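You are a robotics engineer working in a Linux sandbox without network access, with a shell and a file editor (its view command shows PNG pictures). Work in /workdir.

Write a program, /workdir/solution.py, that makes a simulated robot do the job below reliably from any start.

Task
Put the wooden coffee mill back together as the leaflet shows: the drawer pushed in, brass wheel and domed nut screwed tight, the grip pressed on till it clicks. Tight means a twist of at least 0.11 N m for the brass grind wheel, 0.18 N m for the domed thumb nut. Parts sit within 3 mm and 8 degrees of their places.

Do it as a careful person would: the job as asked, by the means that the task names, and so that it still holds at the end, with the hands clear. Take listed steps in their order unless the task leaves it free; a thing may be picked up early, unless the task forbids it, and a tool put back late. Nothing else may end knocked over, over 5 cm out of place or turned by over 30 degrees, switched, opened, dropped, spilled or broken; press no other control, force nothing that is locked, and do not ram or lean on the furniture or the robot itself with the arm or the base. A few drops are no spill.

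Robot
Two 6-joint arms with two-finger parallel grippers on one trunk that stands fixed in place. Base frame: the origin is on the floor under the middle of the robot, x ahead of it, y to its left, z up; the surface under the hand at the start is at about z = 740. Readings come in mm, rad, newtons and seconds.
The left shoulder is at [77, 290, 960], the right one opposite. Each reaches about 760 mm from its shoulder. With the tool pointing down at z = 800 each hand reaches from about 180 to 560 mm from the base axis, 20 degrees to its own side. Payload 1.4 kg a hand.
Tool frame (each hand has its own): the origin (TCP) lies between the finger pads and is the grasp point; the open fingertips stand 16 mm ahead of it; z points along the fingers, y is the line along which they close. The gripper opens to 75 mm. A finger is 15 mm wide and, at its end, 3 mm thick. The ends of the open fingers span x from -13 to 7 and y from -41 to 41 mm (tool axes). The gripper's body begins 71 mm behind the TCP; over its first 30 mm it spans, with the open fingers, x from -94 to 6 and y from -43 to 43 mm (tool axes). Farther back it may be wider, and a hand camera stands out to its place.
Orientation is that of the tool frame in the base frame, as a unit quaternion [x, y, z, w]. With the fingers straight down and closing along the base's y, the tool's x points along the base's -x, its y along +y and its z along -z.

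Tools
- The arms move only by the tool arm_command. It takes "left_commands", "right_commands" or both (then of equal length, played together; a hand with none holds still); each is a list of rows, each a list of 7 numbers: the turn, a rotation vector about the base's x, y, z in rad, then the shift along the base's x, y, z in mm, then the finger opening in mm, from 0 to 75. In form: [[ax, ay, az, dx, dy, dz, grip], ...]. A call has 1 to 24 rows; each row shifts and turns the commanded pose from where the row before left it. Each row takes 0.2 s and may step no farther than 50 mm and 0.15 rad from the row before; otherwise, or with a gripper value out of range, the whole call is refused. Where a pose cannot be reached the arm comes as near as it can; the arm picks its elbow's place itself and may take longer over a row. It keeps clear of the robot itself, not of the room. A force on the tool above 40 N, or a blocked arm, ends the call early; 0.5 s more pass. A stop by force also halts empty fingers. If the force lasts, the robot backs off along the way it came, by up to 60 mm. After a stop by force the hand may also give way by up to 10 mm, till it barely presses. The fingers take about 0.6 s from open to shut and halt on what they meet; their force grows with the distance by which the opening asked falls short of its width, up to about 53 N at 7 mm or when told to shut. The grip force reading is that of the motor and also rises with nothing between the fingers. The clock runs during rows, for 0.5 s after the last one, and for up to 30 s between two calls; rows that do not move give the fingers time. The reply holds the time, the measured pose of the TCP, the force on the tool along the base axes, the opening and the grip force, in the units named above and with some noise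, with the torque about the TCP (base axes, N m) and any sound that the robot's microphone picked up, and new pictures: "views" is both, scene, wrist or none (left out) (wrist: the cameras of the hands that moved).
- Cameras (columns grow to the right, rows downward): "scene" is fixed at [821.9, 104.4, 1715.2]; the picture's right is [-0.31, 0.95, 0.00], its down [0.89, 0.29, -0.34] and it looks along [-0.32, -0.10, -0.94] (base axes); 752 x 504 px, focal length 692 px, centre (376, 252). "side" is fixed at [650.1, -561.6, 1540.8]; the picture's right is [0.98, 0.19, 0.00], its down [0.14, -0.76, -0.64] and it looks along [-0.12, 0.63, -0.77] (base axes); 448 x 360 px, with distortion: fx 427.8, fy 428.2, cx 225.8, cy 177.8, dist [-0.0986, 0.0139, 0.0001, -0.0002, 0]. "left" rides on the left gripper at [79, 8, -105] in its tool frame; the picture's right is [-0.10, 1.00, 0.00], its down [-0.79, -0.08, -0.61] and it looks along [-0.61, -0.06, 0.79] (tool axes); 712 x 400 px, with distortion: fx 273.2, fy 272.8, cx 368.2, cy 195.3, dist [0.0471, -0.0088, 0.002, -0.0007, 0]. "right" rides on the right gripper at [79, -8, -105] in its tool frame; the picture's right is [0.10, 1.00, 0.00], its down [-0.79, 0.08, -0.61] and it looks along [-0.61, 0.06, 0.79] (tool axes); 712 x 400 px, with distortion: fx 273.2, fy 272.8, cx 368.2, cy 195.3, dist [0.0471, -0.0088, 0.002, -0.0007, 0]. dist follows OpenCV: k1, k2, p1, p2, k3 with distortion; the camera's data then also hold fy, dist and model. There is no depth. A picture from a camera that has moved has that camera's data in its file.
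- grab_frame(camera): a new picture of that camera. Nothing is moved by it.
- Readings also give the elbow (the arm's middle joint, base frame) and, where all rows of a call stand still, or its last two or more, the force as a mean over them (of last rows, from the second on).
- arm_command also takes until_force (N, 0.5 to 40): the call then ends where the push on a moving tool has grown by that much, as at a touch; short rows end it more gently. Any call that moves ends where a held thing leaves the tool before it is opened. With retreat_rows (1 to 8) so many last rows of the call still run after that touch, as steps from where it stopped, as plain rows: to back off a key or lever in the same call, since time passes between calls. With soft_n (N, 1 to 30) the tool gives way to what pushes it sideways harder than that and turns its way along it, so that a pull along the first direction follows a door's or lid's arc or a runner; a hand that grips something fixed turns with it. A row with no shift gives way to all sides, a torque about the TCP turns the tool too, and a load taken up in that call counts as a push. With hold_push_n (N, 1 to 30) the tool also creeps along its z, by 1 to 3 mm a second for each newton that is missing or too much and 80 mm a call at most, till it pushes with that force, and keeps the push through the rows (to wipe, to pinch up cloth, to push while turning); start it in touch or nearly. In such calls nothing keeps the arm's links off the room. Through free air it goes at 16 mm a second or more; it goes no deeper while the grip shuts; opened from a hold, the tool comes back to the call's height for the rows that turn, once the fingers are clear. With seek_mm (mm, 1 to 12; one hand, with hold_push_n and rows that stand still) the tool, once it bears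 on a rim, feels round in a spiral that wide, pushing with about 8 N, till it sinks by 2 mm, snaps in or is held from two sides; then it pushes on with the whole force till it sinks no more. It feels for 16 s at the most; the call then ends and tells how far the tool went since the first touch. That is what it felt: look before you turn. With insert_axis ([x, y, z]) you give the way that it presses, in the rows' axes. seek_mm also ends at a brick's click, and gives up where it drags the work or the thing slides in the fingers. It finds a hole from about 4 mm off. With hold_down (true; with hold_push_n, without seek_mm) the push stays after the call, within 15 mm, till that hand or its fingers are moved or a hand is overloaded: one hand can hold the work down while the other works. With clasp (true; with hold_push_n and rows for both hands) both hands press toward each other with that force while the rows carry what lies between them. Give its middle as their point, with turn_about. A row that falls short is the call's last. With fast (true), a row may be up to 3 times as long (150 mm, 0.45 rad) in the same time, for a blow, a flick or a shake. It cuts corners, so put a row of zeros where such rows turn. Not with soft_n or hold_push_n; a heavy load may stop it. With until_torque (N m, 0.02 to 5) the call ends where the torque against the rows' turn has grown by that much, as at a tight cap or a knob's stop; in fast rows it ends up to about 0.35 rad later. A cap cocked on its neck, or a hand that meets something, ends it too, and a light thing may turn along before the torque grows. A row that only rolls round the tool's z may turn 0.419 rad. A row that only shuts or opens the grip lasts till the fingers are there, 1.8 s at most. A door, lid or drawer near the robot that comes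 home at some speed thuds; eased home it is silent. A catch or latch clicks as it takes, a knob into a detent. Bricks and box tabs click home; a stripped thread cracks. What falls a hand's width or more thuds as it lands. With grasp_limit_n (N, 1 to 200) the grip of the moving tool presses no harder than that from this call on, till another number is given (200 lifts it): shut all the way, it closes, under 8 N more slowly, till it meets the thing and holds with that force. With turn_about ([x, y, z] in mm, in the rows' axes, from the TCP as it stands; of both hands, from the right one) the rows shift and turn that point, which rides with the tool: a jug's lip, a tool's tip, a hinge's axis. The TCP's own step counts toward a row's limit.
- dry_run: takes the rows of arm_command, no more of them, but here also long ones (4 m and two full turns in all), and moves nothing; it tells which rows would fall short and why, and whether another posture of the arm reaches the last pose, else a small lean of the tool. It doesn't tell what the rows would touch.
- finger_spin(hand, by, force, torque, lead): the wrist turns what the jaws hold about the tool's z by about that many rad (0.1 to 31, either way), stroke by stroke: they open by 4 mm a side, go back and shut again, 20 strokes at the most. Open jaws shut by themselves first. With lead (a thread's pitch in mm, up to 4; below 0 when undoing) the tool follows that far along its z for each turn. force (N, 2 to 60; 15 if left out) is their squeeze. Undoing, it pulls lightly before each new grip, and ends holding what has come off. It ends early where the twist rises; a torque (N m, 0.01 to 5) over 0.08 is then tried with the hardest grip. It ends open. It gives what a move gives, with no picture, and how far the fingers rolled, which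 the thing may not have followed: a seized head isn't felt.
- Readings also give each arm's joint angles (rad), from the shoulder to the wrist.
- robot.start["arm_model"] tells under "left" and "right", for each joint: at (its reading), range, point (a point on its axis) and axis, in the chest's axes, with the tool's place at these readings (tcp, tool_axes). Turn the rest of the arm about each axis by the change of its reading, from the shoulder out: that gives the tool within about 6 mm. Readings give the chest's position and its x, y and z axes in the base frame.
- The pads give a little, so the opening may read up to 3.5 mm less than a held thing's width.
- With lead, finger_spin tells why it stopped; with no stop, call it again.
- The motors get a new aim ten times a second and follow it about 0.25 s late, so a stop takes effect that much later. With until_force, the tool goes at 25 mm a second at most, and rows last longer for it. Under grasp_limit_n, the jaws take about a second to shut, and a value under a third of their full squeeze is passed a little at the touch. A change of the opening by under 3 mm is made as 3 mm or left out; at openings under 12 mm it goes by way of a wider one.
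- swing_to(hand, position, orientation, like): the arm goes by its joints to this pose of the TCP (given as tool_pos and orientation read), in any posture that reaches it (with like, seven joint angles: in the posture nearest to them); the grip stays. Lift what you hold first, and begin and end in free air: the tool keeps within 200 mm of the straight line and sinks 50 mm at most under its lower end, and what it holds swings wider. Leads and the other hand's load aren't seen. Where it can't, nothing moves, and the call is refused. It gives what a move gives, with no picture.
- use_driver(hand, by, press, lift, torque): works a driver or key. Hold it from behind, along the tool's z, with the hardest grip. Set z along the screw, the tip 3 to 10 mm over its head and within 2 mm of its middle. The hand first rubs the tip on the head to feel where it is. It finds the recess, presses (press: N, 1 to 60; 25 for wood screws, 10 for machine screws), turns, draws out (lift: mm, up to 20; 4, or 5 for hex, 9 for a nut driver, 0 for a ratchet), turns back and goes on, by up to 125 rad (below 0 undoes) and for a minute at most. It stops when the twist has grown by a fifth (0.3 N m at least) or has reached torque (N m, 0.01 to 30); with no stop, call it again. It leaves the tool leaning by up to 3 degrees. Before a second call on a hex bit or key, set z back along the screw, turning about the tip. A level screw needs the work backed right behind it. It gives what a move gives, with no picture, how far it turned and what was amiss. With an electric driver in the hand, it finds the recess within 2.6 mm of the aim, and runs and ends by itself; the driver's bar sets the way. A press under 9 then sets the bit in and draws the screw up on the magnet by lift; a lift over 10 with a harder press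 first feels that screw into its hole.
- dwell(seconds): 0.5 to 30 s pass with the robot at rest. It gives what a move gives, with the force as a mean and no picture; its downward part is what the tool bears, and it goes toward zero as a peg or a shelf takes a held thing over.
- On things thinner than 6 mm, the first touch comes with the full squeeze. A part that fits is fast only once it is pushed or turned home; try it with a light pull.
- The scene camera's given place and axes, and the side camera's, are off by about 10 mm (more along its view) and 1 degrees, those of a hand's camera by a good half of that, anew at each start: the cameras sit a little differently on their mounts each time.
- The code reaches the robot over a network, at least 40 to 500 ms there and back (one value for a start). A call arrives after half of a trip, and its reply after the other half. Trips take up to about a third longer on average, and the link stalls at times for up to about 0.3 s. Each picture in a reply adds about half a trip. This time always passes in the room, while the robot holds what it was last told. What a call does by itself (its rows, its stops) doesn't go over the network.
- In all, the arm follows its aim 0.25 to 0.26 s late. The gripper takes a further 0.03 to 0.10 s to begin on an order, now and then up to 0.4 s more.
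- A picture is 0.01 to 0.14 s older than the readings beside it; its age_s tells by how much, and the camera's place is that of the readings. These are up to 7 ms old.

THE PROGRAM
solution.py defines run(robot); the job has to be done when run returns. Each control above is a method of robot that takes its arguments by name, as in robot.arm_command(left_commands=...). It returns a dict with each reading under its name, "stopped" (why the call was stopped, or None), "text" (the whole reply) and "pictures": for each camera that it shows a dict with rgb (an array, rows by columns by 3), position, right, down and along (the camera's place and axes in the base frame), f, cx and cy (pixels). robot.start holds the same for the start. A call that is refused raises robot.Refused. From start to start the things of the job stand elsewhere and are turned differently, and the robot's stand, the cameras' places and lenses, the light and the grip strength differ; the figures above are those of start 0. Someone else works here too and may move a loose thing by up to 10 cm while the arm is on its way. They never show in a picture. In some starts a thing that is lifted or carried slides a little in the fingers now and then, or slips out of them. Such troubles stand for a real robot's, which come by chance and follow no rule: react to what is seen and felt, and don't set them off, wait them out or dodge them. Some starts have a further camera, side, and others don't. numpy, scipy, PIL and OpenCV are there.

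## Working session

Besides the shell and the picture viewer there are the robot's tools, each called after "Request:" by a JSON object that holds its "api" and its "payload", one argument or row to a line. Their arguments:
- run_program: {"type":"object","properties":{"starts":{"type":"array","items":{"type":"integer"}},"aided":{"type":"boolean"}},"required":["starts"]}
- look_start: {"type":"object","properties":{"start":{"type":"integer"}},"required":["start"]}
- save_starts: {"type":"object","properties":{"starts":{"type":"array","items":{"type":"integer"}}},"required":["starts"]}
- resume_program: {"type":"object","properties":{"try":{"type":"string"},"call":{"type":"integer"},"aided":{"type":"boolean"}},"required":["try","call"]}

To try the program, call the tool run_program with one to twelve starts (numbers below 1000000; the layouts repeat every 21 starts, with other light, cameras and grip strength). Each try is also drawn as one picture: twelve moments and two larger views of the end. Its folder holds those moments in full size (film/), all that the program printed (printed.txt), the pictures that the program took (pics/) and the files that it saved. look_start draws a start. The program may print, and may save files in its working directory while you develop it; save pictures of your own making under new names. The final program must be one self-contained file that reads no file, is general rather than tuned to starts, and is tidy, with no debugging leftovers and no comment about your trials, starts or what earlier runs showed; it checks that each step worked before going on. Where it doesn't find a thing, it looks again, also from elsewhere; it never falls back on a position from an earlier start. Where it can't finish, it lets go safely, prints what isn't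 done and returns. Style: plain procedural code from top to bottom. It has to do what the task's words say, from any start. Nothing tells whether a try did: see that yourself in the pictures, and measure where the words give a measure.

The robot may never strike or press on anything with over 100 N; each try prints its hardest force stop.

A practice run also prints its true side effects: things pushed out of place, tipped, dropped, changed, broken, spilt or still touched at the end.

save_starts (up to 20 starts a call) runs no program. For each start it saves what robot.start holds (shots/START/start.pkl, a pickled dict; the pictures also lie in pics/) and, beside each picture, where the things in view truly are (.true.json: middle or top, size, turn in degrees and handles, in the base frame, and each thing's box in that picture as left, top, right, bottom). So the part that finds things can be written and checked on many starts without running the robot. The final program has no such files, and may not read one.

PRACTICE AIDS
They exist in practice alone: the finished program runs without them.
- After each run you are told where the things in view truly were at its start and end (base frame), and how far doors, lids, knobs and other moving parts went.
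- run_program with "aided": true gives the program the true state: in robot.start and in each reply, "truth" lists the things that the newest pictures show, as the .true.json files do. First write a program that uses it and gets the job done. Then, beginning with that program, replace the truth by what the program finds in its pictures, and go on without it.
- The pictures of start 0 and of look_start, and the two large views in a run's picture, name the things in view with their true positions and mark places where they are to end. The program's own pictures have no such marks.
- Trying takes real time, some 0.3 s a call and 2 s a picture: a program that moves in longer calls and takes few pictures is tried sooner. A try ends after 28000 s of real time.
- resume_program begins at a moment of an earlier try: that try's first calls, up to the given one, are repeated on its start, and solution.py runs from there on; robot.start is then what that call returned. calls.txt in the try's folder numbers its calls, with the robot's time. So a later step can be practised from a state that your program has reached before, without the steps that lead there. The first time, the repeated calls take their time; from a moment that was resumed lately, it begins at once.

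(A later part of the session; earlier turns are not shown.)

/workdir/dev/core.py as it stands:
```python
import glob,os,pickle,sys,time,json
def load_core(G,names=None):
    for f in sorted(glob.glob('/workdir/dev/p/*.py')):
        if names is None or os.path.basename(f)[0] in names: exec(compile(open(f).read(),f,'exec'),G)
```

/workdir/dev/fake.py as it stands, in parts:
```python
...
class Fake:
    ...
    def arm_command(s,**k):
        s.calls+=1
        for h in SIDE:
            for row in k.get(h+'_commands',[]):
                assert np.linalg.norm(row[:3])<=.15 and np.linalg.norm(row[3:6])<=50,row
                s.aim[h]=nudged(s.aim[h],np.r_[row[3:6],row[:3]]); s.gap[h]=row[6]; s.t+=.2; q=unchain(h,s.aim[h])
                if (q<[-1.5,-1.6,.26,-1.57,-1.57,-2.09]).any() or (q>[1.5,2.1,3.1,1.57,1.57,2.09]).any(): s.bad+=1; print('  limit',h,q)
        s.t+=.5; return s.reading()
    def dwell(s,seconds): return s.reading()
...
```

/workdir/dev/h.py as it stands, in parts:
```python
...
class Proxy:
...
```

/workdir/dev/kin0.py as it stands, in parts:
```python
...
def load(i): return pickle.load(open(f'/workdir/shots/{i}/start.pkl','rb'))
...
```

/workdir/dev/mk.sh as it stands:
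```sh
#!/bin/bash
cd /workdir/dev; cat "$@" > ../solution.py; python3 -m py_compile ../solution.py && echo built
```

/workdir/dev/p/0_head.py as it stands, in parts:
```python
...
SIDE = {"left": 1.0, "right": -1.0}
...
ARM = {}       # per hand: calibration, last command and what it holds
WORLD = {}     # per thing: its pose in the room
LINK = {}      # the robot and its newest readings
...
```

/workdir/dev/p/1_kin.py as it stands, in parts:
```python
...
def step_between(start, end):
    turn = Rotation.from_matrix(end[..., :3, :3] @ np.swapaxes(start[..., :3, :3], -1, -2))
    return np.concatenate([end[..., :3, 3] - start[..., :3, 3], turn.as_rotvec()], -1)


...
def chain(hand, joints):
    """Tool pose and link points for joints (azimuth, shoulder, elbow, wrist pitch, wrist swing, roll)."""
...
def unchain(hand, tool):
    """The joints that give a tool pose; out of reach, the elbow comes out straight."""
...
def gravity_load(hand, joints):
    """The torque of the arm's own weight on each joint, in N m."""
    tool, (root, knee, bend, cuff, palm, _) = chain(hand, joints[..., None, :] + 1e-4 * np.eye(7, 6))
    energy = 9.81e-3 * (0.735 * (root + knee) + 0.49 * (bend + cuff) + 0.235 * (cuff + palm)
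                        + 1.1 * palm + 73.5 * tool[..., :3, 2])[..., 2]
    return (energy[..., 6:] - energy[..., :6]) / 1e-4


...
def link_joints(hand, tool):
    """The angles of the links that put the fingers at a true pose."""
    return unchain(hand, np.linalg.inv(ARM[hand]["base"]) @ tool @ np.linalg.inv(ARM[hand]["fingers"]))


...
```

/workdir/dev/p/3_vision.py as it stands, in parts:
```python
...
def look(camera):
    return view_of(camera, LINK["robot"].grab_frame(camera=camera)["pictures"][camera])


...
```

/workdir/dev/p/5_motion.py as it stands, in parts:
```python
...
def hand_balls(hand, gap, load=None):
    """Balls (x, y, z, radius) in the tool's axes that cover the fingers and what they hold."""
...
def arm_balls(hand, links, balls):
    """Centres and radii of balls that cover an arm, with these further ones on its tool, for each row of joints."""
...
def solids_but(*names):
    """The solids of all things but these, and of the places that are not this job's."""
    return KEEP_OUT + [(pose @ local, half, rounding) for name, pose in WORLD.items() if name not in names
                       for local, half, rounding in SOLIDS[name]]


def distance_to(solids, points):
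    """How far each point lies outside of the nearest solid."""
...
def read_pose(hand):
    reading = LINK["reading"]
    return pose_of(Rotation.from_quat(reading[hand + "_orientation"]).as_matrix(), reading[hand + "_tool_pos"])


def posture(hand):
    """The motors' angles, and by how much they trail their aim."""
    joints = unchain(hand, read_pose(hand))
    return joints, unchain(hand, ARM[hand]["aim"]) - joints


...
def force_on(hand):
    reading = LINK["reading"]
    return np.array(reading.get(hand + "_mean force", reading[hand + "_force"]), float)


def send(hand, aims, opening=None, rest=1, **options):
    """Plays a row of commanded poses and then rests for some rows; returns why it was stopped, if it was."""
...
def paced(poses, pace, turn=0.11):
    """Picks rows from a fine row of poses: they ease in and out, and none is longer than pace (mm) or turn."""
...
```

Request:
{"api": "run_program", "payload": {
  "starts": [1,7],
  "aided": true
}}

```text
start 1: the program ran to its end; ended at 145 s after 76 calls; force stops 0; side effects: none; picture: runs/010_start1/film.png
truly, at the start (base frame, mm): table mill box middle [524.0, -15.0, 835.0], turned 87.0 degrees; cone burr middle [518.0, -150.0, 753.0], turned 118.0 degrees; ring burr middle [438.0, -157.0, 750.0], turned 74.0 degrees; white sleeve middle [528.0, -219.0, 751.0], turned 88.0 degrees; green hopper middle [437.0, -252.0, 764.0], turned 90.0 degrees; red lock ring middle [446.0, 145.0, 744.0], turned 80.0 degrees; black crank middle [547.0, 153.0, 751.0], turned 66.0 degrees; grounds tray middle [655.0, -159.0, 759.0], turned 21.0 degrees; brass grind wheel middle [458.0, 93.0, 746.0], turned 105.0 degrees; domed thumb nut middle [679.0, 117.0, 751.0], turned 68.0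 degrees; wooden crank grip middle [734.0, 121.0, 759.0], turned 99.0 degrees; leaflet middle [261.0, -620.0, 873.0], turned 90.0 degrees; blue clock rim middle [490.0, -415.0, 749.0], turned 90.0 degrees; deck board middle [380.0, 730.0, 747.0], turned 180.0 degrees; tide clock case middle [515.0, -620.0, 760.0], turned 90.0 degrees
truly, at the end (base frame, mm): table mill box middle [524.0, -15.0, 835.0], turned 87.0 degrees; cone burr middle [518.0, -150.0, 753.0], turned 118.0 degrees; ring burr middle [438.0, -157.0, 750.0], turned 74.0 degrees; white sleeve middle [528.0, -219.0, 751.0], turned 88.0 degrees; green hopper middle [437.0, -252.0, 764.0], turned 90.0 degrees; red lock ring middle [446.0, 145.0, 744.0], turned 80.0 degrees; black crank middle [547.0, 153.0, 751.0], turned 66.0 degrees; grounds tray middle [655.0, -159.0, 759.0], turned 21.0 degrees; brass grind wheel middle [458.0, 93.0, 746.0], turned 105.0 degrees; domed thumb nut middle [679.0, 117.0, 751.0], turned 68.0 degrees; wooden crank grip middle [734.0, 121.0, 759.0], turned 99.0 degrees; blue clock rim middle [490.0, -415.0, 749.0], turned 90.0 degrees; leaflet middle [261.0, -620.0, 873.0], turned 90.0 degrees; red clock hand middle [633.0, -393.0, 746.0], turned 160.0 degrees; tide clock case middle [515.0, -620.0, 760.0], turned 90.0 degrees; clock cell middle [644.0, -485.0, 755.0], turned 90.0 degrees
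left [ 0.2  0.2  0.1  0.1 -0.2 -2.4] [ 2.3 -0.5 -0.8] fingers [ 0.4 -0.2  1. ] [0.  0.  0.2]
right [-0.3  0.4  0.2  1.2  1.2 -2. ] [-1.  -1.8  1.3] fingers [0.6 0.6 0.7] [-0.2  0.   0.4]
{'mill box': np.float64(0.78), 'cone burr': np.float64(0.83), 'ring burr': np.float64(0.88), 'sleeve': np.float64(0.92), 'hopper': np.float64(0.81), 'lock ring': np.float64(0.97), 'crank': np.float64(0.93), 'drawer': np.float64(0.76), 'brass wheel': np.float64(0.98), 'domed nut': np.float64(0.92), 'grip': np.float64(0.94), 'leaflet': np.float64(0.77)}
   mill box     [524.  -14.9 739.9] err [ 0.   0.1 -0.1] yaw 87.6/87 lean 0.0/0
   cone burr    [ 517.8 -150.   739.6] err [-0.2  0.  -0.4] yaw 117.1/118 lean 0.0/0
   ring burr    [ 438.3 -157.4  739.9] err [ 0.3 -0.4 -0.1] yaw 74.6/74 lean 0.0/0
   sleeve       [ 528.1 -219.5  739.6] err [ 0.1 -0.5 -0.4] yaw 87.1/88 lean 0.0/0
   hopper       [ 437.5 -252.5  739.7] err [ 0.5 -0.5 -0.3] yaw 90.5/90 lean 0.1/0
   lock ring    [444.8 145.2 740.2] err [-1.2  0.2  0.2] yaw 84.0/80 lean 0.0/0
   crank        [530.5 119.3 740.3] err [-1.1  1.   0.3] yaw 65.5/66 lean 0.1/0
   drawer       [ 663.  -181.   739.6] err [-0.5 -0.  -0.4] yaw 21.6/21 lean 0.2/0
   brass wheel  [457.3  92.9 740.3] err [-0.7 -0.1  0.3] yaw 106.0/105 lean 0.0/0
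   domed nut    [679.  117.5 740.3] err [0.  0.5 0.3] yaw 65.7/68 lean 0.0/0
   grip         [734.6 122.5 740.2] err [0.6 1.5 0.2] yaw 99.2/99 lean 0.0/0
   leaflet      [268.8   2.  742.6] err [-0.2 -0.   2.6] yaw 88.6/88 lean 0.3/0
CK cal call 76 t 145.3 cpu 25

start 7: the program ran to its end; ended at 138 s after 76 calls; force stops 0; side effects: none; picture: runs/010_start7/film.png
truly, at the start (base frame, mm): table mill box middle [471.0, -4.0, 835.0], turned 103.0 degrees; cone burr middle [550.0, -126.0, 753.0], turned 72.0 degrees; ring burr middle [470.0, -129.0, 750.0], turned 121.0 degrees; white sleeve middle [584.0, -198.0, 751.0], turned 61.0 degrees; green hopper middle [434.0, -252.0, 764.0], turned 94.0 degrees; red lock ring middle [405.0, 160.0, 744.0], turned 79.0 degrees; black crank middle [510.0, 205.0, 751.0], turned 122.0 degrees; grounds tray middle [688.0, -62.0, 759.0], turned 10.0 degrees; brass grind wheel middle [410.0, 109.0, 746.0], turned 76.0 degrees; domed thumb nut middle [622.0, 51.0, 751.0], turned 111.0 degrees; wooden crank grip middle [517.0, 122.0, 759.0], turned 70.0 degrees; leaflet middle [261.0, -620.0, 873.0], turned 90.0 degrees; leaflet middle [269.0, 3.0, 873.0], turned 91.0 degrees; blue clock rim middle [490.0, -415.0, 749.0], turned 90.0 degrees; tide clock case middle [515.0, -620.0, 760.0], turned 90.0 degrees; clock cell middle [644.0, -485.0, 755.0], turned 90.0 degrees
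truly, at the end (base frame, mm): table mill box middle [471.0, -4.0, 835.0], turned 103.0 degrees; cone burr middle [550.0, -126.0, 753.0], turned 72.0 degrees; ring burr middle [470.0, -129.0, 750.0], turned 121.0 degrees; white sleeve middle [584.0, -198.0, 751.0], turned 61.0 degrees; green hopper middle [434.0, -252.0, 764.0], turned 94.0 degrees; red lock ring middle [405.0, 160.0, 744.0], turned 79.0 degrees; black crank middle [510.0, 205.0, 751.0], turned 122.0 degrees; grounds tray middle [688.0, -62.0, 759.0], turned 10.0 degrees; brass grind wheel middle [410.0, 109.0, 746.0], turned 76.0 degrees; domed thumb nut middle [622.0, 51.0, 751.0], turned 111.0 degrees; wooden crank grip middle [517.0, 122.0, 759.0], turned 70.0 degrees; blue clock rim middle [490.0, -415.0, 749.0], turned 90.0 degrees; leaflet middle [261.0, -620.0, 873.0], turned 90.0 degrees; red clock hand middle [634.0, -393.0, 746.0], turned 160.0 degrees; tide clock case middle [515.0, -620.0, 760.0], turned 90.0 degrees; clock cell middle [644.0, -485.0, 755.0], turned 90.0 degrees
left [ 0.8 -0.3 -0.4  3.8 -0.9 -2.2] [-1.4  6.5  2.1] fingers [ 0.8 -0.1  1.1] [ 0.2  0.1 -0.1]
right [-0.3  0.2  0.1 -2.8  1.6 -3.3] [ 0.4 -0.6  8.4] fingers [ 0.6 -0.1  1.2] [-0.1  0.  -0. ]
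{'mill box': np.float64(0.84), 'cone burr': np.float64(0.9), 'ring burr': np.float64(0.88), 'sleeve': np.float64(0.9), 'hopper': np.float64(0.86), 'lock ring': np.float64(0.88), 'crank': np.float64(0.94), 'drawer': np.float64(0.78), 'brass wheel': np.float64(0.95), 'domed nut': np.float64(0.9), 'grip': np.float64(0.89), 'leaflet': np.float64(0.82)}
   mill box     [471.   -4.  739.9] err [-0.   0.  -0.1] yaw 102.9/103 lean 0.0/0
   cone burr    [ 551.1 -125.1  739.8] err [ 1.1  0.9 -0.2] yaw 77.0/72 lean 0.0/0
   ring burr    [ 470.9 -128.5  740.1] err [0.9 0.5 0.1] yaw 118.6/121 lean 0.0/0
   sleeve       [ 585.5 -197.   739.6] err [ 1.5  1.  -0.4] yaw 61.2/61 lean 0.0/0
   hopper       [ 435.3 -251.8  740. ] err [ 1.3  0.2 -0. ] yaw 94.2/94 lean 0.1/0
   lock ring    [404.3 161.4 740.2] err [-0.7  1.4  0.2] yaw 76.1/79 lean 0.0/0
   crank        [529.6 174.6 740.3] err [-0.6  1.8  0.3] yaw 122.2/122 lean 0.0/0
   drawer       [692.5 -83.5 739.9] err [ 0.4  1.7 -0.1] yaw 10.7/10 lean 0.2/0
   brass wheel  [410.  109.8 740.2] err [-0.   0.8  0.2] yaw 77.4/76 lean 0.0/0
   domed nut    [622.5  52.1 740.2] err [0.5 1.1 0.2] yaw 110.3/111 lean 0.0/0
   grip         [517.1 123.5 740.1] err [0.1 1.5 0.1] yaw 71.9/70 lean 0.0/0
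   leaflet      [268.7   3.8 742.2] err [-0.3  0.8  2.2] yaw 91.5/91 lean 0.4/0
CK cal call 76 t 138.4 cpu 26
```

```bash
cd /workdir/dev; cat > t8.py <<'E'
from lay import *
np.set_printoptions(precision=2)
for run in ('010_start1','010_start7'):
  V=pickle.load(open(f'../runs/{run}/views.pkl','rb'))
  for h in SIDE:
        vs=[v for v in V if v['camera']==h]
        q=np.array([v['joints'] for v in vs]); l=np.array([v['lag'] for v in vs]); g=gravity_load(h,q)
        d=step_between(chain(h,q)[0],chain(h,q+l)[0]); s=np.sign(np.diff(q,axis=0))
        print(run,h,d[:,:3].mean(0),d[:,:3].std(0),'jl',np.degrees(l.mean(0)),np.degrees(l.std(0)),'fr',np.degrees((l[1:]*s).mean(0)))
E
python3 t8.py; ls ../runs/010_start1; head -5 ../runs/010_start1/calls.txt
```

```text
010_start1 left [-0.05  0.38  0.57] [0.69 0.95 1.88] jl [ 0.11  0.04 -0.16  0.16 -0.16  0.16] [0.2  0.29 0.44 0.38 0.33 0.3 ] fr [0.17 0.2  0.01 0.16 0.28 0.28]
010_start1 right [-0.46 -0.09 -0.33] [1.12 1.09 1.67] jl [-0.01 -0.    0.13 -0.01  0.07 -0.06] [0.18 0.34 0.44 0.33 0.24 0.2 ] fr [0.15 0.2  0.13 0.17 0.22 0.15]
010_start7 left [-1.82  0.32  0.41] [3.37 1.43 2.06] jl [-0.04 -0.01 -0.16  0.49  0.02 -0.05] [0.18 0.53 1.1  1.45 0.3  0.22] fr [ 0.14  0.39  0.51 -0.2   0.26  0.1 ]
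010_start7 right [-0.18 -0.26 -0.58] [0.96 0.73 2.09] jl [-0.04 -0.08  0.28 -0.21  0.04  0.04] [0.15 0.44 0.78 0.49 0.21 0.27] fr [0.13 0.26 0.06 0.04 0.19 0.11]
calls.txt
ck_cal.pkl
film
film.png
ov_001_cal_left.jpg
ov_002_cal_left.jpg
ov_003_cal_left.jpg
ov_004_cal_right.jpg
ov_005_cal_right.jpg
ov_006_cal_right.jpg
pics
printed.txt
solution.py
views.pkl
1 2.0 s arm_command
2 4.1 s arm_command
3 6.3 s arm_command
4 8.6 s arm_command
5 8.7 s grab_frame
```

```bash
cd /workdir/dev; ls ../runs/010_start7/pics | head -40 | tr '\n' ' '; cat > t8.py <<'E'
from lay import *
np.set_printoptions(precision=2)
V=pickle.load(open(f'../runs/010_start7/views.pkl','rb')); c=pickle.load(open('../runs/010_start7/ck_cal.pkl','rb')); ARM.update(c['ARM']); WORLD.update(c['WORLD'])
F=sorted(f for f in glob.glob('../runs/010_start7/pics/*left.json'))
for v,f in zip(V[:17],F[-17:]):
    p=json.load(open(f)); q=v['joints']; T=chain('left',q)[0]
    c,r=arm_balls('left',link_joints('left',v['tool'])[None],hand_balls('left',v['gap'])); d=distance_to(solids_but(),c[0])-r
    print(f[-14:],np.array(p['position'])-(T@ARM['left']['mount'])[:3,3],T[:3,3],'room %.0f'%d.min(),d.argmin())
E
python3 t8.py
```

```text
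000_left.json 000_left.png 000_right.json 000_right.png 000_scene.json 000_scene.png 000_side.json 000_side.png 006_scene.json 006_scene.png 008_left.json 008_left.png 011_left.json 011_left.png 013_left.json 013_left.png 016_left.json 016_left.png 018_left.json 018_left.png 020_left.json 020_left.png 023_left.json 023_left.png 026_left.json 026_left.png 028_left.json 028_left.png 031_left.json 031_left.png 033_left.json 033_left.png 036_left.json 036_left.png 038_left.json 038_left.png 041_left.json 041_left.png 043_left.json 043_left.png /008_left.json [-0.39 -1.21  0.7 ] [448.1 155.5 914.3] room 60 74
/011_left.json [-1.19 -1.13  0.6 ] [396.8  80.7 878.5] room 48 18
/013_left.json [-1.17 -1.28  1.8 ] [422.9 109.5 846.8] room 52 18
/016_left.json [-0.35 -0.96  0.9 ] [ 405.5  175.6 1018.5] room 62 74
/018_left.json [-0.85 -1.29  1.54] [ 467.3  163.3 1014. ] room 61 74
/020_left.json [-0.74 -1.29  1.33] [548.4 193.4 856.5] room 64 74
/023_left.json [-0.53 -0.99  0.43] [499.8  98.7 863.6] room 35 46
/026_left.json [-1.42 -1.09  0.44] [367.1 137.8 952.8] room 57 74
/028_left.json [-1.42 -0.98  0.79] [449.3 108.9 893. ] room 58 74
/031_left.json [-1.74 -0.87  0.67] [379.  201.7 968.7] room 60 74
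/033_left.json [-1.3  -0.93  1.24] [363.6 196.  962.1] room 64 74
/036_left.json [-1.72 -0.97  1.52] [456.1 123.5 847.7] room 43 79
/038_left.json [-0.97 -1.03  1.02] [580.2 142.7 912. ] room 40 79
/041_left.json [-1.37 -0.58  0.23] [466.1  78.  939.1] room 26 79
/043_left.json [-0.27 -0.59  0.62] [436.   49.8 968.6] room 51 79
/046_left.json [ 0.13 -0.73  1.77] [473.9 128.4 856. ] room 44 46
/048_left.json [-0.77 -1.42  1.37] [426.8 204.5 844.4] room 64 74
```

```bash
cd /workdir/dev; sed -n 28,34p ../runs/010_start7/calls.txt; cat > ../solution.py <<'E'
def run(robot):
    print(robot.start['text'][:900])
    for k in range(2):
        r=robot.dwell(seconds=1.5); print(r['left_tool_pos'],r['left_joint angles'],r['left_force'],r['left_torque'])
    r=robot.arm_command(left_commands=[[0,0,0,0,0,0,75]]); print(r['left_tool_pos'],r['left_joint angles'],r['left_force'],r['left_torque'])
E
```

```text
28 43.2 s arm_command
29 43.2 s grab_frame
30 45.6 s arm_command
31 45.7 s grab_frame
32 48.4 s arm_command
33 48.4 s grab_frame
34 51.9 s arm_command
```

Request:
{"api": "resume_program", "payload": {
  "try": "010_start7",
  "call": 30
}}

```text
start 7: the program ran to its end; ended at 51 s after 3 calls; force stops 0; side effects: none; picture: runs/011_start7/film.png
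truly, at the start (base frame, mm): table mill box middle [471.0, -4.0, 835.0], turned 103.0 degrees; cone burr middle [550.0, -126.0, 753.0], turned 72.0 degrees; ring burr middle [470.0, -129.0, 750.0], turned 121.0 degrees; white sleeve middle [584.0, -198.0, 751.0], turned 61.0 degrees; green hopper middle [434.0, -252.0, 764.0], turned 94.0 degrees; red lock ring middle [405.0, 160.0, 744.0], turned 79.0 degrees; black crank middle [510.0, 205.0, 751.0], turned 122.0 degrees; grounds tray middle [688.0, -62.0, 759.0], turned 10.0 degrees; brass grind wheel middle [410.0, 109.0, 746.0], turned 76.0 degrees; domed thumb nut middle [622.0, 51.0, 751.0], turned 111.0 degrees; wooden crank grip middle [517.0, 122.0, 759.0], turned 70.0 degrees; leaflet middle [261.0, -620.0, 873.0], turned 90.0 degrees; leaflet middle [269.0, 3.0, 873.0], turned 91.0 degrees; blue clock rim middle [490.0, -415.0, 749.0], turned 90.0 degrees; tide clock case middle [515.0, -620.0, 760.0], turned 90.0 degrees; clock cell middle [644.0, -485.0, 755.0], turned 90.0 degrees
truly, at the end (base frame, mm): table mill box middle [471.0, -4.0, 835.0], turned 103.0 degrees; cone burr middle [550.0, -126.0, 753.0], turned 72.0 degrees; ring burr middle [470.0, -129.0, 750.0], turned 121.0 degrees; white sleeve middle [584.0, -198.0, 751.0], turned 61.0 degrees; green hopper middle [434.0, -252.0, 764.0], turned 94.0 degrees; red lock ring middle [405.0, 160.0, 744.0], turned 79.0 degrees; black crank middle [510.0, 205.0, 751.0], turned 122.0 degrees; grounds tray middle [688.0, -62.0, 759.0], turned 10.0 degrees; brass grind wheel middle [410.0, 109.0, 746.0], turned 76.0 degrees; domed thumb nut middle [622.0, 51.0, 751.0], turned 111.0 degrees; wooden crank grip middle [517.0, 122.0, 759.0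], turned 70.0 degrees; blue clock rim middle [490.0, -415.0, 749.0], turned 90.0 degrees; leaflet middle [261.0, -620.0, 873.0], turned 90.0 degrees; leaflet middle [269.0, 3.0, 873.0], turned 91.0 degrees; tide clock case middle [515.0, -620.0, 760.0], turned 90.0 degrees; red clock hand middle [634.0, -393.0, 746.0], turned 160.0 degrees
time_s: 45.6
left_tool_pos: [580.1, 142.6, 912.0]
left_orientation: [0.724, 0.618, -0.173, 0.252]
left_force: [-3.6, 0.4, -0.8]
left_mean force: [-3.46, 0.25, -1.17]
left_torque: [-0.06, -0.16, -0.02]
left_finger_gap: 74.5
left_grasp_force: 0.0
left_joint angles: [0.19, 1.065, 0.0, 0.52, 1.354, 0.979, -1.478]
left_elbow: [306.0, 253.2, 1087.9]
right_tool_pos: [390.6, -399.4, 1020.7]
right_orientation: [-0.002, 0.985, 0.0, 0.17]
right_force: [-0.3, 0.1, -0.3]
right_mean force: [-0.05, 0.15, -0.15]
right_torque: [0.0, 0.02, 0.01]
right_finger_gap: 75.1
right_grasp_force: 0.0
right_joint angles: [-0.304, 0.148, 0.0, 1.499, 1.166, 1.47, -0.291]
right_elbow: [116.0, -317.9, 1221.2]
left joints allow a turn about the tool's z of: [0.524, 0.0]
chest position: [-0.0, -0.0, 959.9]
chest axes: [[1.0, 0.0, 0.0], [0.0, 1.0, 0.0], [0.0, 0.0, 1.0]]
[581.6, 142.4, 914.3] [0.19, 1.065, 0.0, 0.511, 1.353, 0.979, -1.478] [-2.5, -0.6, -0.8] [-0.01, -0.15, -0.01]
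[581.7, 142.4, 914.4] [0.19, 1.065, 0.0, 0.511, 1.353, 0.979, -1.478] [-2.6, -0.3, -0.8] [0.01, -0.18, 0.02]
[581.7, 142.4, 914.5] [0.19, 1.065, 0.0, 0.511, 1.353, 0.979, -1.478] [-2.2, 0.7, -1.1] [-0.02, -0.15, -0.01]
```

```bash
cd /workdir/dev; cat > e6.py <<'E'
def run(robot):
    robot=Proxy(robot); c=pickle.load(open('/workdir/runs/010_start7/ck_cal.pkl','rb')); ARM.update(c['ARM']); WORLD.update(c['WORLD']); LINK.update(robot=robot,reading=robot.start)
    v=pickle.load(open('/workdir/runs/010_start7/views.pkl','rb'))[12]; h='left'; q=v['joints']+v['lag']; ARM[h]['aim']=chain(h,q)[0]
    np.set_printoptions(precision=2)
    def go(q):
        send(h,paced(chain(h,np.linspace(unchain(h,ARM[h]['aim']),q,20))[0],15),rest=3); j,l=posture(h); print(np.array(q),np.degrees(l),step_between(read_pose(h),ARM[h]['aim'])[:3],force_on(h),LINK['reading']['left_torque'])
    go(q)
    for d in ([0,0,0,-.1,0,0],[0,0,0,-.2,0,0],[0,0,0,0,0,0],[0,-.1,.2,0,0,0],[0,-.2,.4,0,0,0],[0,0,0,0,0,0],[0,0,0,0,0,-.5],[0,0,0,0,.5,-1.3],[0,0,0,-.5,.5,-1.3],[0,.05,-.1,-.5,.5,-1.3],[0,.08,-.16,-.5,.5,-1.3],[0,.1,-.2,-.5,.5,-1.3],[0,0,0,-.5,.5,-1.3]): go(q+d)
E
./mk.sh p/*.py h.py e6.py
```

```text
built
```

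Request:
{"api": "resume_program", "payload": {
  "try": "010_start7",
  "call": 30
}}

```text
start 7: the program ran to its end; ended at 78 s after 14 calls; force stops 0; side effects: none; picture: runs/012_start7/film.png
truly, at the start (base frame, mm): table mill box middle [471.0, -4.0, 835.0], turned 103.0 degrees; cone burr middle [550.0, -126.0, 753.0], turned 72.0 degrees; ring burr middle [470.0, -129.0, 750.0], turned 121.0 degrees; white sleeve middle [584.0, -198.0, 751.0], turned 61.0 degrees; green hopper middle [434.0, -252.0, 764.0], turned 94.0 degrees; red lock ring middle [405.0, 160.0, 744.0], turned 79.0 degrees; black crank middle [510.0, 205.0, 751.0], turned 122.0 degrees; grounds tray middle [688.0, -62.0, 759.0], turned 10.0 degrees; brass grind wheel middle [410.0, 109.0, 746.0], turned 76.0 degrees; domed thumb nut middle [622.0, 51.0, 751.0], turned 111.0 degrees; wooden crank grip middle [517.0, 122.0, 759.0], turned 70.0 degrees; leaflet middle [261.0, -620.0, 873.0], turned 90.0 degrees; leaflet middle [269.0, 3.0, 873.0], turned 91.0 degrees; blue clock rim middle [490.0, -415.0, 749.0], turned 90.0 degrees; tide clock case middle [515.0, -620.0, 760.0], turned 90.0 degrees; clock cell middle [644.0, -485.0, 755.0], turned 90.0 degrees
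truly, at the end (base frame, mm): table mill box middle [471.0, -4.0, 835.0], turned 103.0 degrees; cone burr middle [550.0, -126.0, 753.0], turned 72.0 degrees; ring burr middle [470.0, -129.0, 750.0], turned 121.0 degrees; white sleeve middle [584.0, -198.0, 751.0], turned 61.0 degrees; green hopper middle [434.0, -252.0, 764.0], turned 94.0 degrees; red lock ring middle [405.0, 160.0, 744.0], turned 79.0 degrees; black crank middle [510.0, 205.0, 751.0], turned 122.0 degrees; grounds tray middle [688.0, -62.0, 759.0], turned 10.0 degrees; brass grind wheel middle [410.0, 109.0, 746.0], turned 76.0 degrees; domed thumb nut middle [622.0, 51.0, 751.0], turned 111.0 degrees; wooden crank grip middle [517.0, 122.0, 759.0], turned 70.0 degrees; blue clock rim middle [490.0, -415.0, 749.0], turned 90.0 degrees; leaflet middle [261.0, -620.0, 873.0], turned 90.0 degrees; tide clock case middle [515.0, -620.0, 760.0], turned 90.0 degrees; red clock hand middle [634.0, -393.0, 746.0], turned 160.0 degrees; clock cell middle [644.0, -485.0, 755.0], turned 90.0 degrees
[-0.19  1.09  0.45  1.45 -0.58  1.47] [ 0.01  0.96 -1.6   6.66  0.42 -0.  ] [-22.35   5.67  -6.02] [-2.67  0.07 -1.21] [-0.03, -0.22, -0.02]
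[-0.19  1.09  0.45  1.35 -0.58  1.47] [ 0.01 -0.13 -0.28  1.93  0.04  0.05] [-6.65  1.46  0.73] [ 0.82 -0.18 -0.33] [-0.02, -0.04, -0.01]
[-0.19  1.09  0.45  1.25 -0.58  1.47] [-0.14  0.05  0.05 -0.04  0.16  0.06] [-0.27 -0.95 -0.9 ] [-1.36  0.13 -0.72] [-0.01, -0.01, -0.02]
[-0.19  1.09  0.45  1.45 -0.58  1.47] [-0.05 -0.41  0.2   7.43  0.05 -0.01] [-29.95   5.47  -3.12] [-0.43 -0.31 -0.53] [-0.05, -0.25, 0.0]
[-0.19  0.99  0.65  1.45 -0.58  1.47] [-0.02  0.02 -0.85  2.62  0.01 -0.15] [-7.93  1.33  3.21] [ 1.6  -0.54  0.09] [-0.04, -0.05, 0.0]
[-0.19  0.89  0.85  1.45 -0.58  1.47] [-0.02  0.08 -1.09  0.92  0.07  0.12] [ 0.41 -0.    4.04] [ 2.12 -0.1  -0.02] [0.02, -0.01, -0.02]
[-0.19  1.09  0.45  1.45 -0.58  1.47] [-0.09  0.38 -1.97  6.8   0.02 -0.05] [-22.05   3.47   1.48] [-1.06 -0.02 -1.23] [-0.03, -0.2, 0.02]
[-0.19  1.09  0.45  1.45 -0.58  0.97] [-0.06  0.17 -0.53  6.64 -0.09 -0.16] [-25.48   4.01  -1.42] [-1.09  0.04 -0.76] [-0.04, -0.24, 0.0]
[-0.19  1.09  0.45  1.45 -0.08  0.17] [-0.05 -0.13 -0.23  6.37  0.13 -0.16] [-25.88   4.84   1.59] [-0.66  0.18 -0.4 ] [-0.06, -0.23, -0.01]
[-0.19  1.09  0.45  0.95 -0.08  0.17] [ 0.    1.54 -2.95  2.24 -0.13  0.05] [-1.37 -0.08 -1.79] [ 1.74 -0.5   0.55] [0.02, -0.04, 0.0]
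[-0.19  1.14  0.35  0.95 -0.08  0.17] [ 0.04  0.78 -5.74  0.64 -0.03  0.04] [11.85 -1.93 26.29] [-5.5   0.95 -1.72] [0.05, 0.04, -0.01]
[-0.19  1.17  0.29  0.95 -0.08  0.17] [ 0.01  1.5  -9.68  2.25 -0.04  0.12] [14.97 -2.86 40.31] [-10.71   2.17  -3.96] [-0.01, 0.02, 0.0]
[-0.19  1.19  0.25  0.95 -0.08  0.17] [  0.01   1.17 -10.94   1.13  -0.03   0.04] [22.19 -4.2  53.64] [-17.86   3.32  -5.45] [0.02, 0.02, 0.0]
[-0.19  1.09  0.45  0.95 -0.08  0.17] [-0.18 -0.24 -1.34  0.47 -0.04 -0.07] [ 1.53 -2.38  9.81] [ 2.14 -0.13 -0.19] [0.03, -0.06, 0.01]
```

View /workdir/runs/012_start7/film.png

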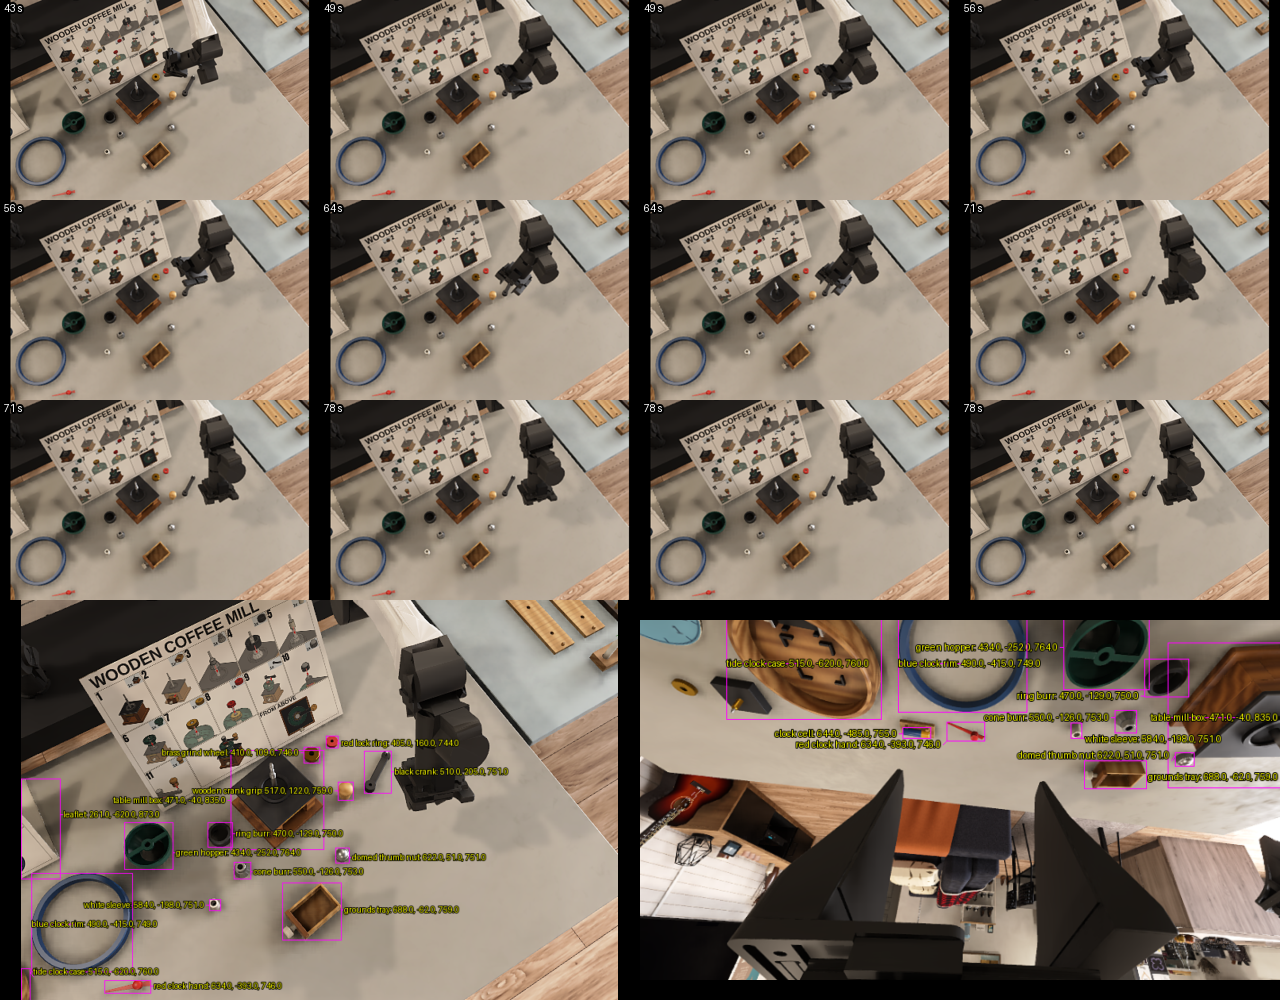

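```bash
cd /workdir/dev; cat old/e4.py; head -c 5000 ../runs/007*/printed.txt | tail -c 3000; tail -n 22 ../runs/007*/printed.txt
```

```text
def run(robot):
    import os
    print(os.getcwd(), os.path.exists('/workdir/dev/NOTES.md'))
    init(robot); T=all_things(robot)
    for h in SIDE: line(h,S['cmd'][h][0]+[10,0,55])
    for h in SIDE: go(h,[380,420*SIDE[h],1030],tool(0,10),T)
    h='left'
    go(h,[560,330,900],tool(-10,42),T); line(h,S['cmd'][h][0],grip=0)
    p0=S['cmd'][h][0].copy(); R0=S['cmd'][h][1].copy()
    for ax in range(3):
        out=[]
        for d in [1,2,3,4,5,6,5,4,3,2,1,0,-1,-2,-3,-2,-1,0]:
            line(h,p0+np.eye(3)[ax]*d); out.append(np.r_[d,meas(h)[0]-p0,np.degrees(Rot.from_matrix(meas(h)[1]@R0.T).as_rotvec()),S['last'][h+'_force']])
        print('axis',ax); print(np.array(out))
    out=[]
    for k in range(4):
        call('dwell',seconds=1); out.append(meas(h)[0]-p0)
    print(np.array(out))
    go(h,[580,345,790],tool(0,42),T,5); p0=S['cmd'][h][0].copy(); R0=S['cmd'][h][1].copy(); out=[]
    for d in range(0,70,3):
        r=line(h,p0-[0,0,d]); out.append(np.r_[d,meas(h)[0],np.degrees(Rot.from_matrix(meas(h)[1]@R0.T).as_rotvec()),r[h+'_force'],r[h+'_torque']])
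        if r['stopped'] or r[h+'_force'][2]>28: break
    for d in range(d,0,-4):
        r=line(h,p0-[0,0,d]); out.append(np.r_[d,meas(h)[0],np.degrees(Rot.from_matrix(meas(h)[1]@R0.T).as_rotvec()),r[h+'_force'],r[h+'_torque']])
    print(np.array(out))
  -0.1   -0.5 ]
 [  2.    -2.1    2.6  -13.7    0.2   -0.27   0.13   0.4    0.2    0.5 ]
 [  1.    -2.     0.9  -13.3    0.09  -0.27   0.09  -0.3    0.2   -0.5 ]
 [  0.    -2.     0.8  -13.4    0.14  -0.27  -0.02  -0.7    1.     0.9 ]
 [ -1.    -2.3   -1.3  -14.1    0.09  -0.27   0.09   0.2    1.1   -0.9 ]
 [ -2.    -2.4   -2.4  -14.1    0.09  -0.27   0.09  -0.8   -0.7   -0.9 ]
 [ -3.    -2.4   -2.6  -14.1    0.09  -0.27   0.09  -0.3   -0.3    0.4 ]
 [ -2.    -2.4   -2.3  -14.1    0.09  -0.27   0.09   0.4    0.2   -0.1 ]
 [ -1.    -2.4   -1.6  -14.4    0.1   -0.22   0.1    0.     0.2    0.4 ]
 [  0.    -2.4   -0.9  -14.4    0.1   -0.22   0.1   -0.1    0.     0.8 ]]
axis 2
[[  1.    -2.7   -0.7  -14.3    0.17  -0.12   0.24   0.2   -0.5    0.6 ]
 [  2.    -2.7   -0.6  -14.5    0.17  -0.12   0.24   0.7   -0.3   -0.4 ]
 [  3.    -3.2   -0.7  -14.5    0.08  -0.01   0.2    0.3   -0.6   -0.8 ]
 [  4.    -3.    -0.4  -13.8    0.08  -0.01   0.2    0.9    0.6   -0.7 ]
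 [  5.    -2.6   -0.8  -12.5    0.08  -0.01   0.2    0.4    0.5   -0.4 ]
 [  6.    -3.1   -1.   -12.     0.08  -0.01   0.2   -1.    -0.8   -0.9 ]
 [  5.    -3.    -1.3  -12.1    0.08  -0.01   0.2   -0.6   -1.    -0.4 ]
 [  4.    -3.    -0.7  -12.2    0.08  -0.01   0.2   -0.8    0.4   -0.2 ]
 [  3.    -2.9   -0.5  -12.2    0.08  -0.01   0.2    0.5    0.7   -0.2 ]
 [  2.    -2.3   -0.8  -12.     0.07  -0.11   0.2    0.1    0.4   -0.5 ]
 [  1.    -2.1   -0.3  -11.8    0.16  -0.23   0.24   0.     0.    -0.4 ]
 [  0.    -1.4   -0.5  -11.9    0.08  -0.37   0.09   0.1    0.2   -0.3 ]
 [ -1.    -1.7   -0.6  -12.7    0.08  -0.37   0.09  -0.3   -0.9    0.4 ]
 [ -2.    -2.4   -0.7  -14.3    0.08  -0.37   0.09   0.5   -0.6    0.5 ]
 [ -3.    -2.4   -0.7  -14.3    0.08  -0.37   0.09   0.4   -0.3    0.5 ]
 [ -2.    -2.4   -0.7  -14.3    0.08  -0.37   0.09   0.3    0.1   -0.6 ]
 [ -1.    -2.6   -0.2  -14.     0.09  -0.27   0.09   0.1    0.2   -0.4 ]
 [  0.    -2.6   -0.8  -14.2    0.09  -0.27   0.09  -0.1    0.4    0.  ]]
[[ -2.6  -0.8 -14.3]
 [ -2.6  -0.8 -14.3]
 [ -2.6  -0.8 -14.2]
 [ -2.5  -0.8 -14.2]]
[[  0.   578.2  343.9  779.3    0.32  -0.56   0.12  -0.1    0.5    0.4    0.01  -0.02  -0.03]
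 [  3.   577.3  344.4  774.7    0.21  -0.31   0.08  -0.3   -0.2    0.2    0.04  -0.04  -0.01]
 [  6.   577.1  344.4  771.4    0.17  -0.2    0.19   0.3   -0.2   -0.4    0.01   0.02   0.01]
 [  9.   577.9  345.9  769.6    0.17  -0.45   0.19  -2.2   -0.9    0.8   -0.02  -0.02   0.04]
 [ 12.   578.1  344.3  769.5    0.32  -0.45   0.12  -2.6    0.     2.9   -0.02   0.02  -0.01]
 [ 15.   578.1  344.5  769.1    0.32  -0.45   0.12  -3.2   -0.6    3.7    0.01   0.04   0.  ]
 [ 18.   577.9  344.4  768.6    0.32  -0.45   0.12  -5.7   -0.2    6.5   -0.01   0.06  -0.01]
 [ 21.   577.8  344.5  768.3    0.17  -0.45   0.19  -6.1    0.     7.1   -0.02   0.05  -0.04]
 [ 24.   577.8  344.9  767.8    0.17  -0.45   0.19  -6.6   -0.1    9.9    0.     0.11  -0.02]
 [ 27.   577.7  345.4  767.3    0.17  -0.45   0.19 -10.    -1.6   12.5    [ 42.   577.9  344.2  765.9    0.28  -0.45   0.23 -15.6   -0.6   20.8   -0.01   0.23  -0.01]
 [ 45.   577.8  344.4  765.5    0.17  -0.31   0.19 -15.7   -0.5   21.9   -0.04   0.22  -0.04]
 [ 48.   577.8  344.4  765.     0.17  -0.2    0.19 -17.3   -0.9   23.4    0.01   0.28  -0.02]
 [ 51.   577.7  346.1  764.6   -0.04  -0.2    0.11 -18.2   -1.5   24.     0.02   0.27   0.01]
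 [ 54.   578.1  344.6  764.2   -0.36   0.06  -0.02 -19.9   -1.    27.3    0.     0.31   0.01]
 [ 57.   578.1  344.7  763.9   -0.47   0.06  -0.06 -20.2   -1.1   27.8   -0.01   0.28   0.03]
 [ 60.   578.2  344.1  763.4   -0.53   0.06  -0.21 -21.1   -1.2   29.1    0.01   0.32  -0.04]
 [ 60.   578.1  344.1  763.4   -0.53   0.06  -0.21 -21.3   -2.2   30.1   -0.03   0.32  -0.02]
 [ 56.   578.1  344.3  763.9   -0.58   0.06  -0.1  -19.8   -1.7   27.8   -0.03   0.3    0.01]
 [ 52.   578.2  344.5  764.3   -0.58   0.06  -0.1  -17.6   -1.2   26.5   -0.04   0.31   0.  ]
 [ 48.   578.2  344.4  764.8   -0.58   0.06  -0.1  -16.    -1.3   22.3   -0.02   0.28  -0.01]
 [ 44.   578.3  344.3  765.3   -0.58   0.06  -0.1  -13.5   -0.1   20.5    0.01   0.25  -0.03]
 [ 40.   578.1  344.   765.9   -0.58  -0.09  -0.1  -13.2   -0.6   18.    -0.01   0.2   -0.04]
 [ 36.   578.   343.8  766.5   -0.53  -0.2   -0.21  -9.9   -1.    16.3    0.01   0.21  -0.01]
 [ 32.   578.   344.2  767.    -0.47  -0.2   -0.06  -7.9    0.    13.1    0.01   0.19  -0.02]
 [ 28.   578.2  343.9  767.4   -0.53  -0.2   -0.21  -7.4   -0.5   11.5   -0.01   0.15   0.02]
 [ 24.   578.2  344.   767.9   -0.47  -0.2   -0.06  -7.4    0.     9.9   -0.02   0.14   0.02]
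 [ 20.   578.2  344.3  768.4   -0.47  -0.2   -0.06  -4.8   -0.4    8.3    0.     0.09   0.01]
 [ 16.   578.2  344.7  768.8   -0.47  -0.2   -0.06  -3.8   -0.7    6.6   -0.02   0.1    0.05]
 [ 12.   578.6  344.2  769.3   -0.36  -0.2   -0.02  -2.4    0.4    5.    -0.01   0.08   0.04]
 [  8.   578.6  344.2  769.8   -0.36  -0.2   -0.02  -0.6    0.4    2.1   -0.03   0.05   0.  ]
 [  4.   578.5  344.7  770.4   -0.26  -0.2    0.02   0.9    0.1    0.     0.01   0.     0.03]]
```

```bash
cd /workdir/dev; cat > e6.py <<'E'
def run(robot):
    robot=Proxy(robot); c=pickle.load(open('/workdir/runs/010_start7/ck_cal.pkl','rb')); ARM.update(c['ARM']); WORLD.update(c['WORLD']); LINK.update(robot=robot,reading=robot.start)
    v=pickle.load(open('/workdir/runs/010_start7/views.pkl','rb'))[12]; h='left'; q=v['joints']+v['lag']; ARM[h]['aim']=chain(h,q)[0]
    np.set_printoptions(precision=2)
    def go(q):
        q=np.array(q,float)
        send(h,paced(chain(h,np.linspace(unchain(h,ARM[h]['aim']),q,20))[0],20),rest=3); j,l=posture(h)
        T=chain(h,j+1e-5*np.eye(7,6))[0]; J=step_between(T[-1],T[:-1])/1e-5; tau=J@np.r_[force_on(h)/1000,LINK['reading']['left_torque']]
        print(np.array(q),np.degrees(l),force_on(h),'tau',tau)
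    go([-.19,.8,1.0,.9,0,0])
    for q in ([.1,.8,1,.9,0,0],[.1,1.,.6,.9,0,0],[.1,1.05,.5,.9,0,0],[.1,1.1,.4,.9,0,0],[.1,1.15,.32,.9,0,0],[.1,1.4,.32,.65,0,0],[.1,1.4,.4,.65,0,0],[.1,1.09,.45,1.45,0,0],[.1,.8,.8,1.45,0,0],[.1,.6,.45,1.45,0,0],[.1,.6,.32,1.0,0,0],[.1,.6,1,1.0,0,0]): go(q)
    r=robot.dry_run(left_commands=[[0,0,0,150,15,0,75]]); print(r['text'][:600])
E
./mk.sh p/*.py h.py e6.py
```

```text
built
```

Request:
{"api": "resume_program", "payload": {
  "try": "010_start7",
  "call": 30
}}

```text
start 7: the program ran to its end; ended at 83 s after 14 calls; force stops 1, the hardest at 40 N; side effects: none; picture: runs/013_start7/film.png
truly, at the start (base frame, mm): table mill box middle [471.0, -4.0, 835.0], turned 103.0 degrees; cone burr middle [550.0, -126.0, 753.0], turned 72.0 degrees; ring burr middle [470.0, -129.0, 750.0], turned 121.0 degrees; white sleeve middle [584.0, -198.0, 751.0], turned 61.0 degrees; green hopper middle [434.0, -252.0, 764.0], turned 94.0 degrees; red lock ring middle [405.0, 160.0, 744.0], turned 79.0 degrees; black crank middle [510.0, 205.0, 751.0], turned 122.0 degrees; grounds tray middle [688.0, -62.0, 759.0], turned 10.0 degrees; brass grind wheel middle [410.0, 109.0, 746.0], turned 76.0 degrees; domed thumb nut middle [622.0, 51.0, 751.0], turned 111.0 degrees; wooden crank grip middle [517.0, 122.0, 759.0], turned 70.0 degrees; leaflet middle [261.0, -620.0, 873.0], turned 90.0 degrees; leaflet middle [269.0, 3.0, 873.0], turned 91.0 degrees; blue clock rim middle [490.0, -415.0, 749.0], turned 90.0 degrees; tide clock case middle [515.0, -620.0, 760.0], turned 90.0 degrees; clock cell middle [644.0, -485.0, 755.0], turned 90.0 degrees
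truly, at the end (base frame, mm): table mill box middle [471.0, -4.0, 835.0], turned 103.0 degrees; cone burr middle [550.0, -126.0, 753.0], turned 72.0 degrees; ring burr middle [470.0, -129.0, 750.0], turned 121.0 degrees; white sleeve middle [584.0, -198.0, 751.0], turned 61.0 degrees; green hopper middle [434.0, -252.0, 764.0], turned 94.0 degrees; red lock ring middle [405.0, 160.0, 744.0], turned 79.0 degrees; black crank middle [510.0, 205.0, 751.0], turned 122.0 degrees; grounds tray middle [688.0, -62.0, 759.0], turned 10.0 degrees; brass grind wheel middle [410.0, 109.0, 746.0], turned 76.0 degrees; domed thumb nut middle [622.0, 51.0, 751.0], turned 111.0 degrees; wooden crank grip middle [517.0, 122.0, 759.0], turned 70.0 degrees; blue clock rim middle [490.0, -415.0, 749.0], turned 90.0 degrees; leaflet middle [261.0, -620.0, 873.0], turned 90.0 degrees; tide clock case middle [515.0, -620.0, 760.0], turned 90.0 degrees; red clock hand middle [634.0, -393.0, 746.0], turned 160.0 degrees; clock cell middle [644.0, -485.0, 755.0], turned 90.0 degrees
.   0.  ] [-0.02 -0.3  -0.34 -0.05 -0.02 -0.04] [-2.1  -0.16 -0.44] tau [ 0.03  0.3   0.47  0.49  0.   -0.  ]
[0.1 1.1 0.4 0.9 0.  0. ] [-0.04  1.61 -2.54  1.55 -0.1   0.1 ] [-2.57 -0.58 -0.6 ] tau [-0.2   0.38  0.57  0.62 -0.06 -0.02]
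[0.1  1.15 0.32 0.9  0.   0.  ] [ -0.03   1.15 -10.53   1.46  -0.05   0.02] [-15.43  -1.44  -5.32] tau [0.05 4.09 4.56 3.93 0.02 0.03]
   [7] STOP stopped in row 7 (left hand): the arm was blocked; the commanded pose is now the measured one
   [7] {'stops so far': 1, 'stopped in row 7 (left hand)': 'the arm was blocked; the commanded pose is now the measured one'}
[0.1  1.4  0.32 0.65 0.   0.  ] [ 0.   -0.1  -0.26  0.36  0.    0.  ] [-1.7 -0.3  0.8] tau [-0.12 -0.12  0.19  0.36 -0.    0.05]
   [8] STOP stopped in row 6 (left hand): the force on the tool passed its limit at 40 N (the readings are from after the stop); the commanded pose is now the measured one
   [8] {'stops so far': '2, the hardest at 40 N', 'stopped in row 6 (left hand)': 'the force on the tool passed its limit at 40 N (the readings are from after the stop); the commanded pose is now the measured one'}
[0.1  1.4  0.4  0.65 0.   0.  ] [ 0.   -0.1  -0.26  0.35  0.    0.  ] [-2.5 -1.3 -0.4] tau [-0.67  0.72  0.75  0.61 -0.19 -0.04]
   [9] {'stops so far': '2, the hardest at 40 N'}
[0.1  1.09 0.45 1.45 0.   0.  ] [-0.15 -0.22  0.06  7.8   0.14  0.05] [-1.65 -0.07 -1.25] tau [0.04 0.44 0.34 0.15 0.02 0.02]
   [10] {'stops so far': '2, the hardest at 40 N'}
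[0.1  0.8  0.8  1.45 0.   0.  ] [-0.09 -0.31  0.93  0.34 -0.03 -0.08] [2.41 0.11 1.25] tau [-0.06 -0.54 -0.74 -0.56 -0.03 -0.01]
   [11] {'stops so far': '2, the hardest at 40 N'}
[0.1  0.6  0.45 1.45 0.   0.  ] [-0.15  0.49 -1.34  1.35  0.17 -0.01] [0.46 0.   0.17] tau [-0.02 -0.01 -0.09 -0.14 -0.03 -0.02]
   [12] {'stops so far': '2, the hardest at 40 N'}
[0.1  0.6  0.32 1.   0.   0.  ] [ 0.02 -2.63  2.92 -1.92 -0.05  0.07] [ 0.01  0.2  -0.22] tau [ 0.11  0.14  0.09  0.05  0.03 -0.01]
   [13] {'stops so far': '2, the hardest at 40 N'}
[0.1 0.6 1.  1.  0.  0. ] [-0.01 -0.46  0.61 -0.29  0.05 -0.02] [ 0.28 -0.24  0.16] tau [-0.13 -0.08 -0.11 -0.08 -0.03 -0.  ]
   [14] {'left hand would fall short': "row 1 (row 1: the arm can't take that pose from this posture; short by 107.0 mm and 0.0 rad; no clear posture reaches the last pose from here)"}
left hand would fall short: row 1 (row 1: the arm can't take that pose from this posture; short by 107.0 mm and 0.0 rad; no clear posture reaches the last pose from here)
```

```bash
cd /workdir/dev; cat > e6.py <<'E'
def run(robot):
    robot=Proxy(robot); c=pickle.load(open('/workdir/runs/010_start7/ck_cal.pkl','rb')); ARM.update(c['ARM']); WORLD.update(c['WORLD']); LINK.update(robot=robot,reading=robot.start)
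    v=pickle.load(open('/workdir/runs/010_start7/views.pkl','rb'))[12]; h='left'; q=v['joints']+v['lag']; ARM[h]['aim']=chain(h,q)[0]
    np.set_printoptions(precision=2)
    def go(q,pr=True):
        q=np.array(q,float)
        send(h,paced(chain(h,np.linspace(unchain(h,ARM[h]['aim']),q,20))[0],20),rest=3); r=LINK['reading']
        if pr: print(q[1:4],np.array(r['left_joint angles'])[[1,3,4]],read_pose(h)[:3,3].round(),force_on(h).round(1),r['left_torque'][1],r['time_s'])
    go([-.19,.8,1.0,.9,0,0],0)
    for s in (1.15,1.35,.9):
        for e in (.7,.6,.5,.45,.4,.35): go([.1,s,e,.8,0,0])
        if s==1.15: look('scene'); look('side')
    for w in (1.,1.1,1.2,1.3,1.4,1.48): go([.1,1.09,.45,w,0,0])
    look('scene'); look('side')
E
./mk.sh p/*.py h.py e6.py
```

```text
built
```

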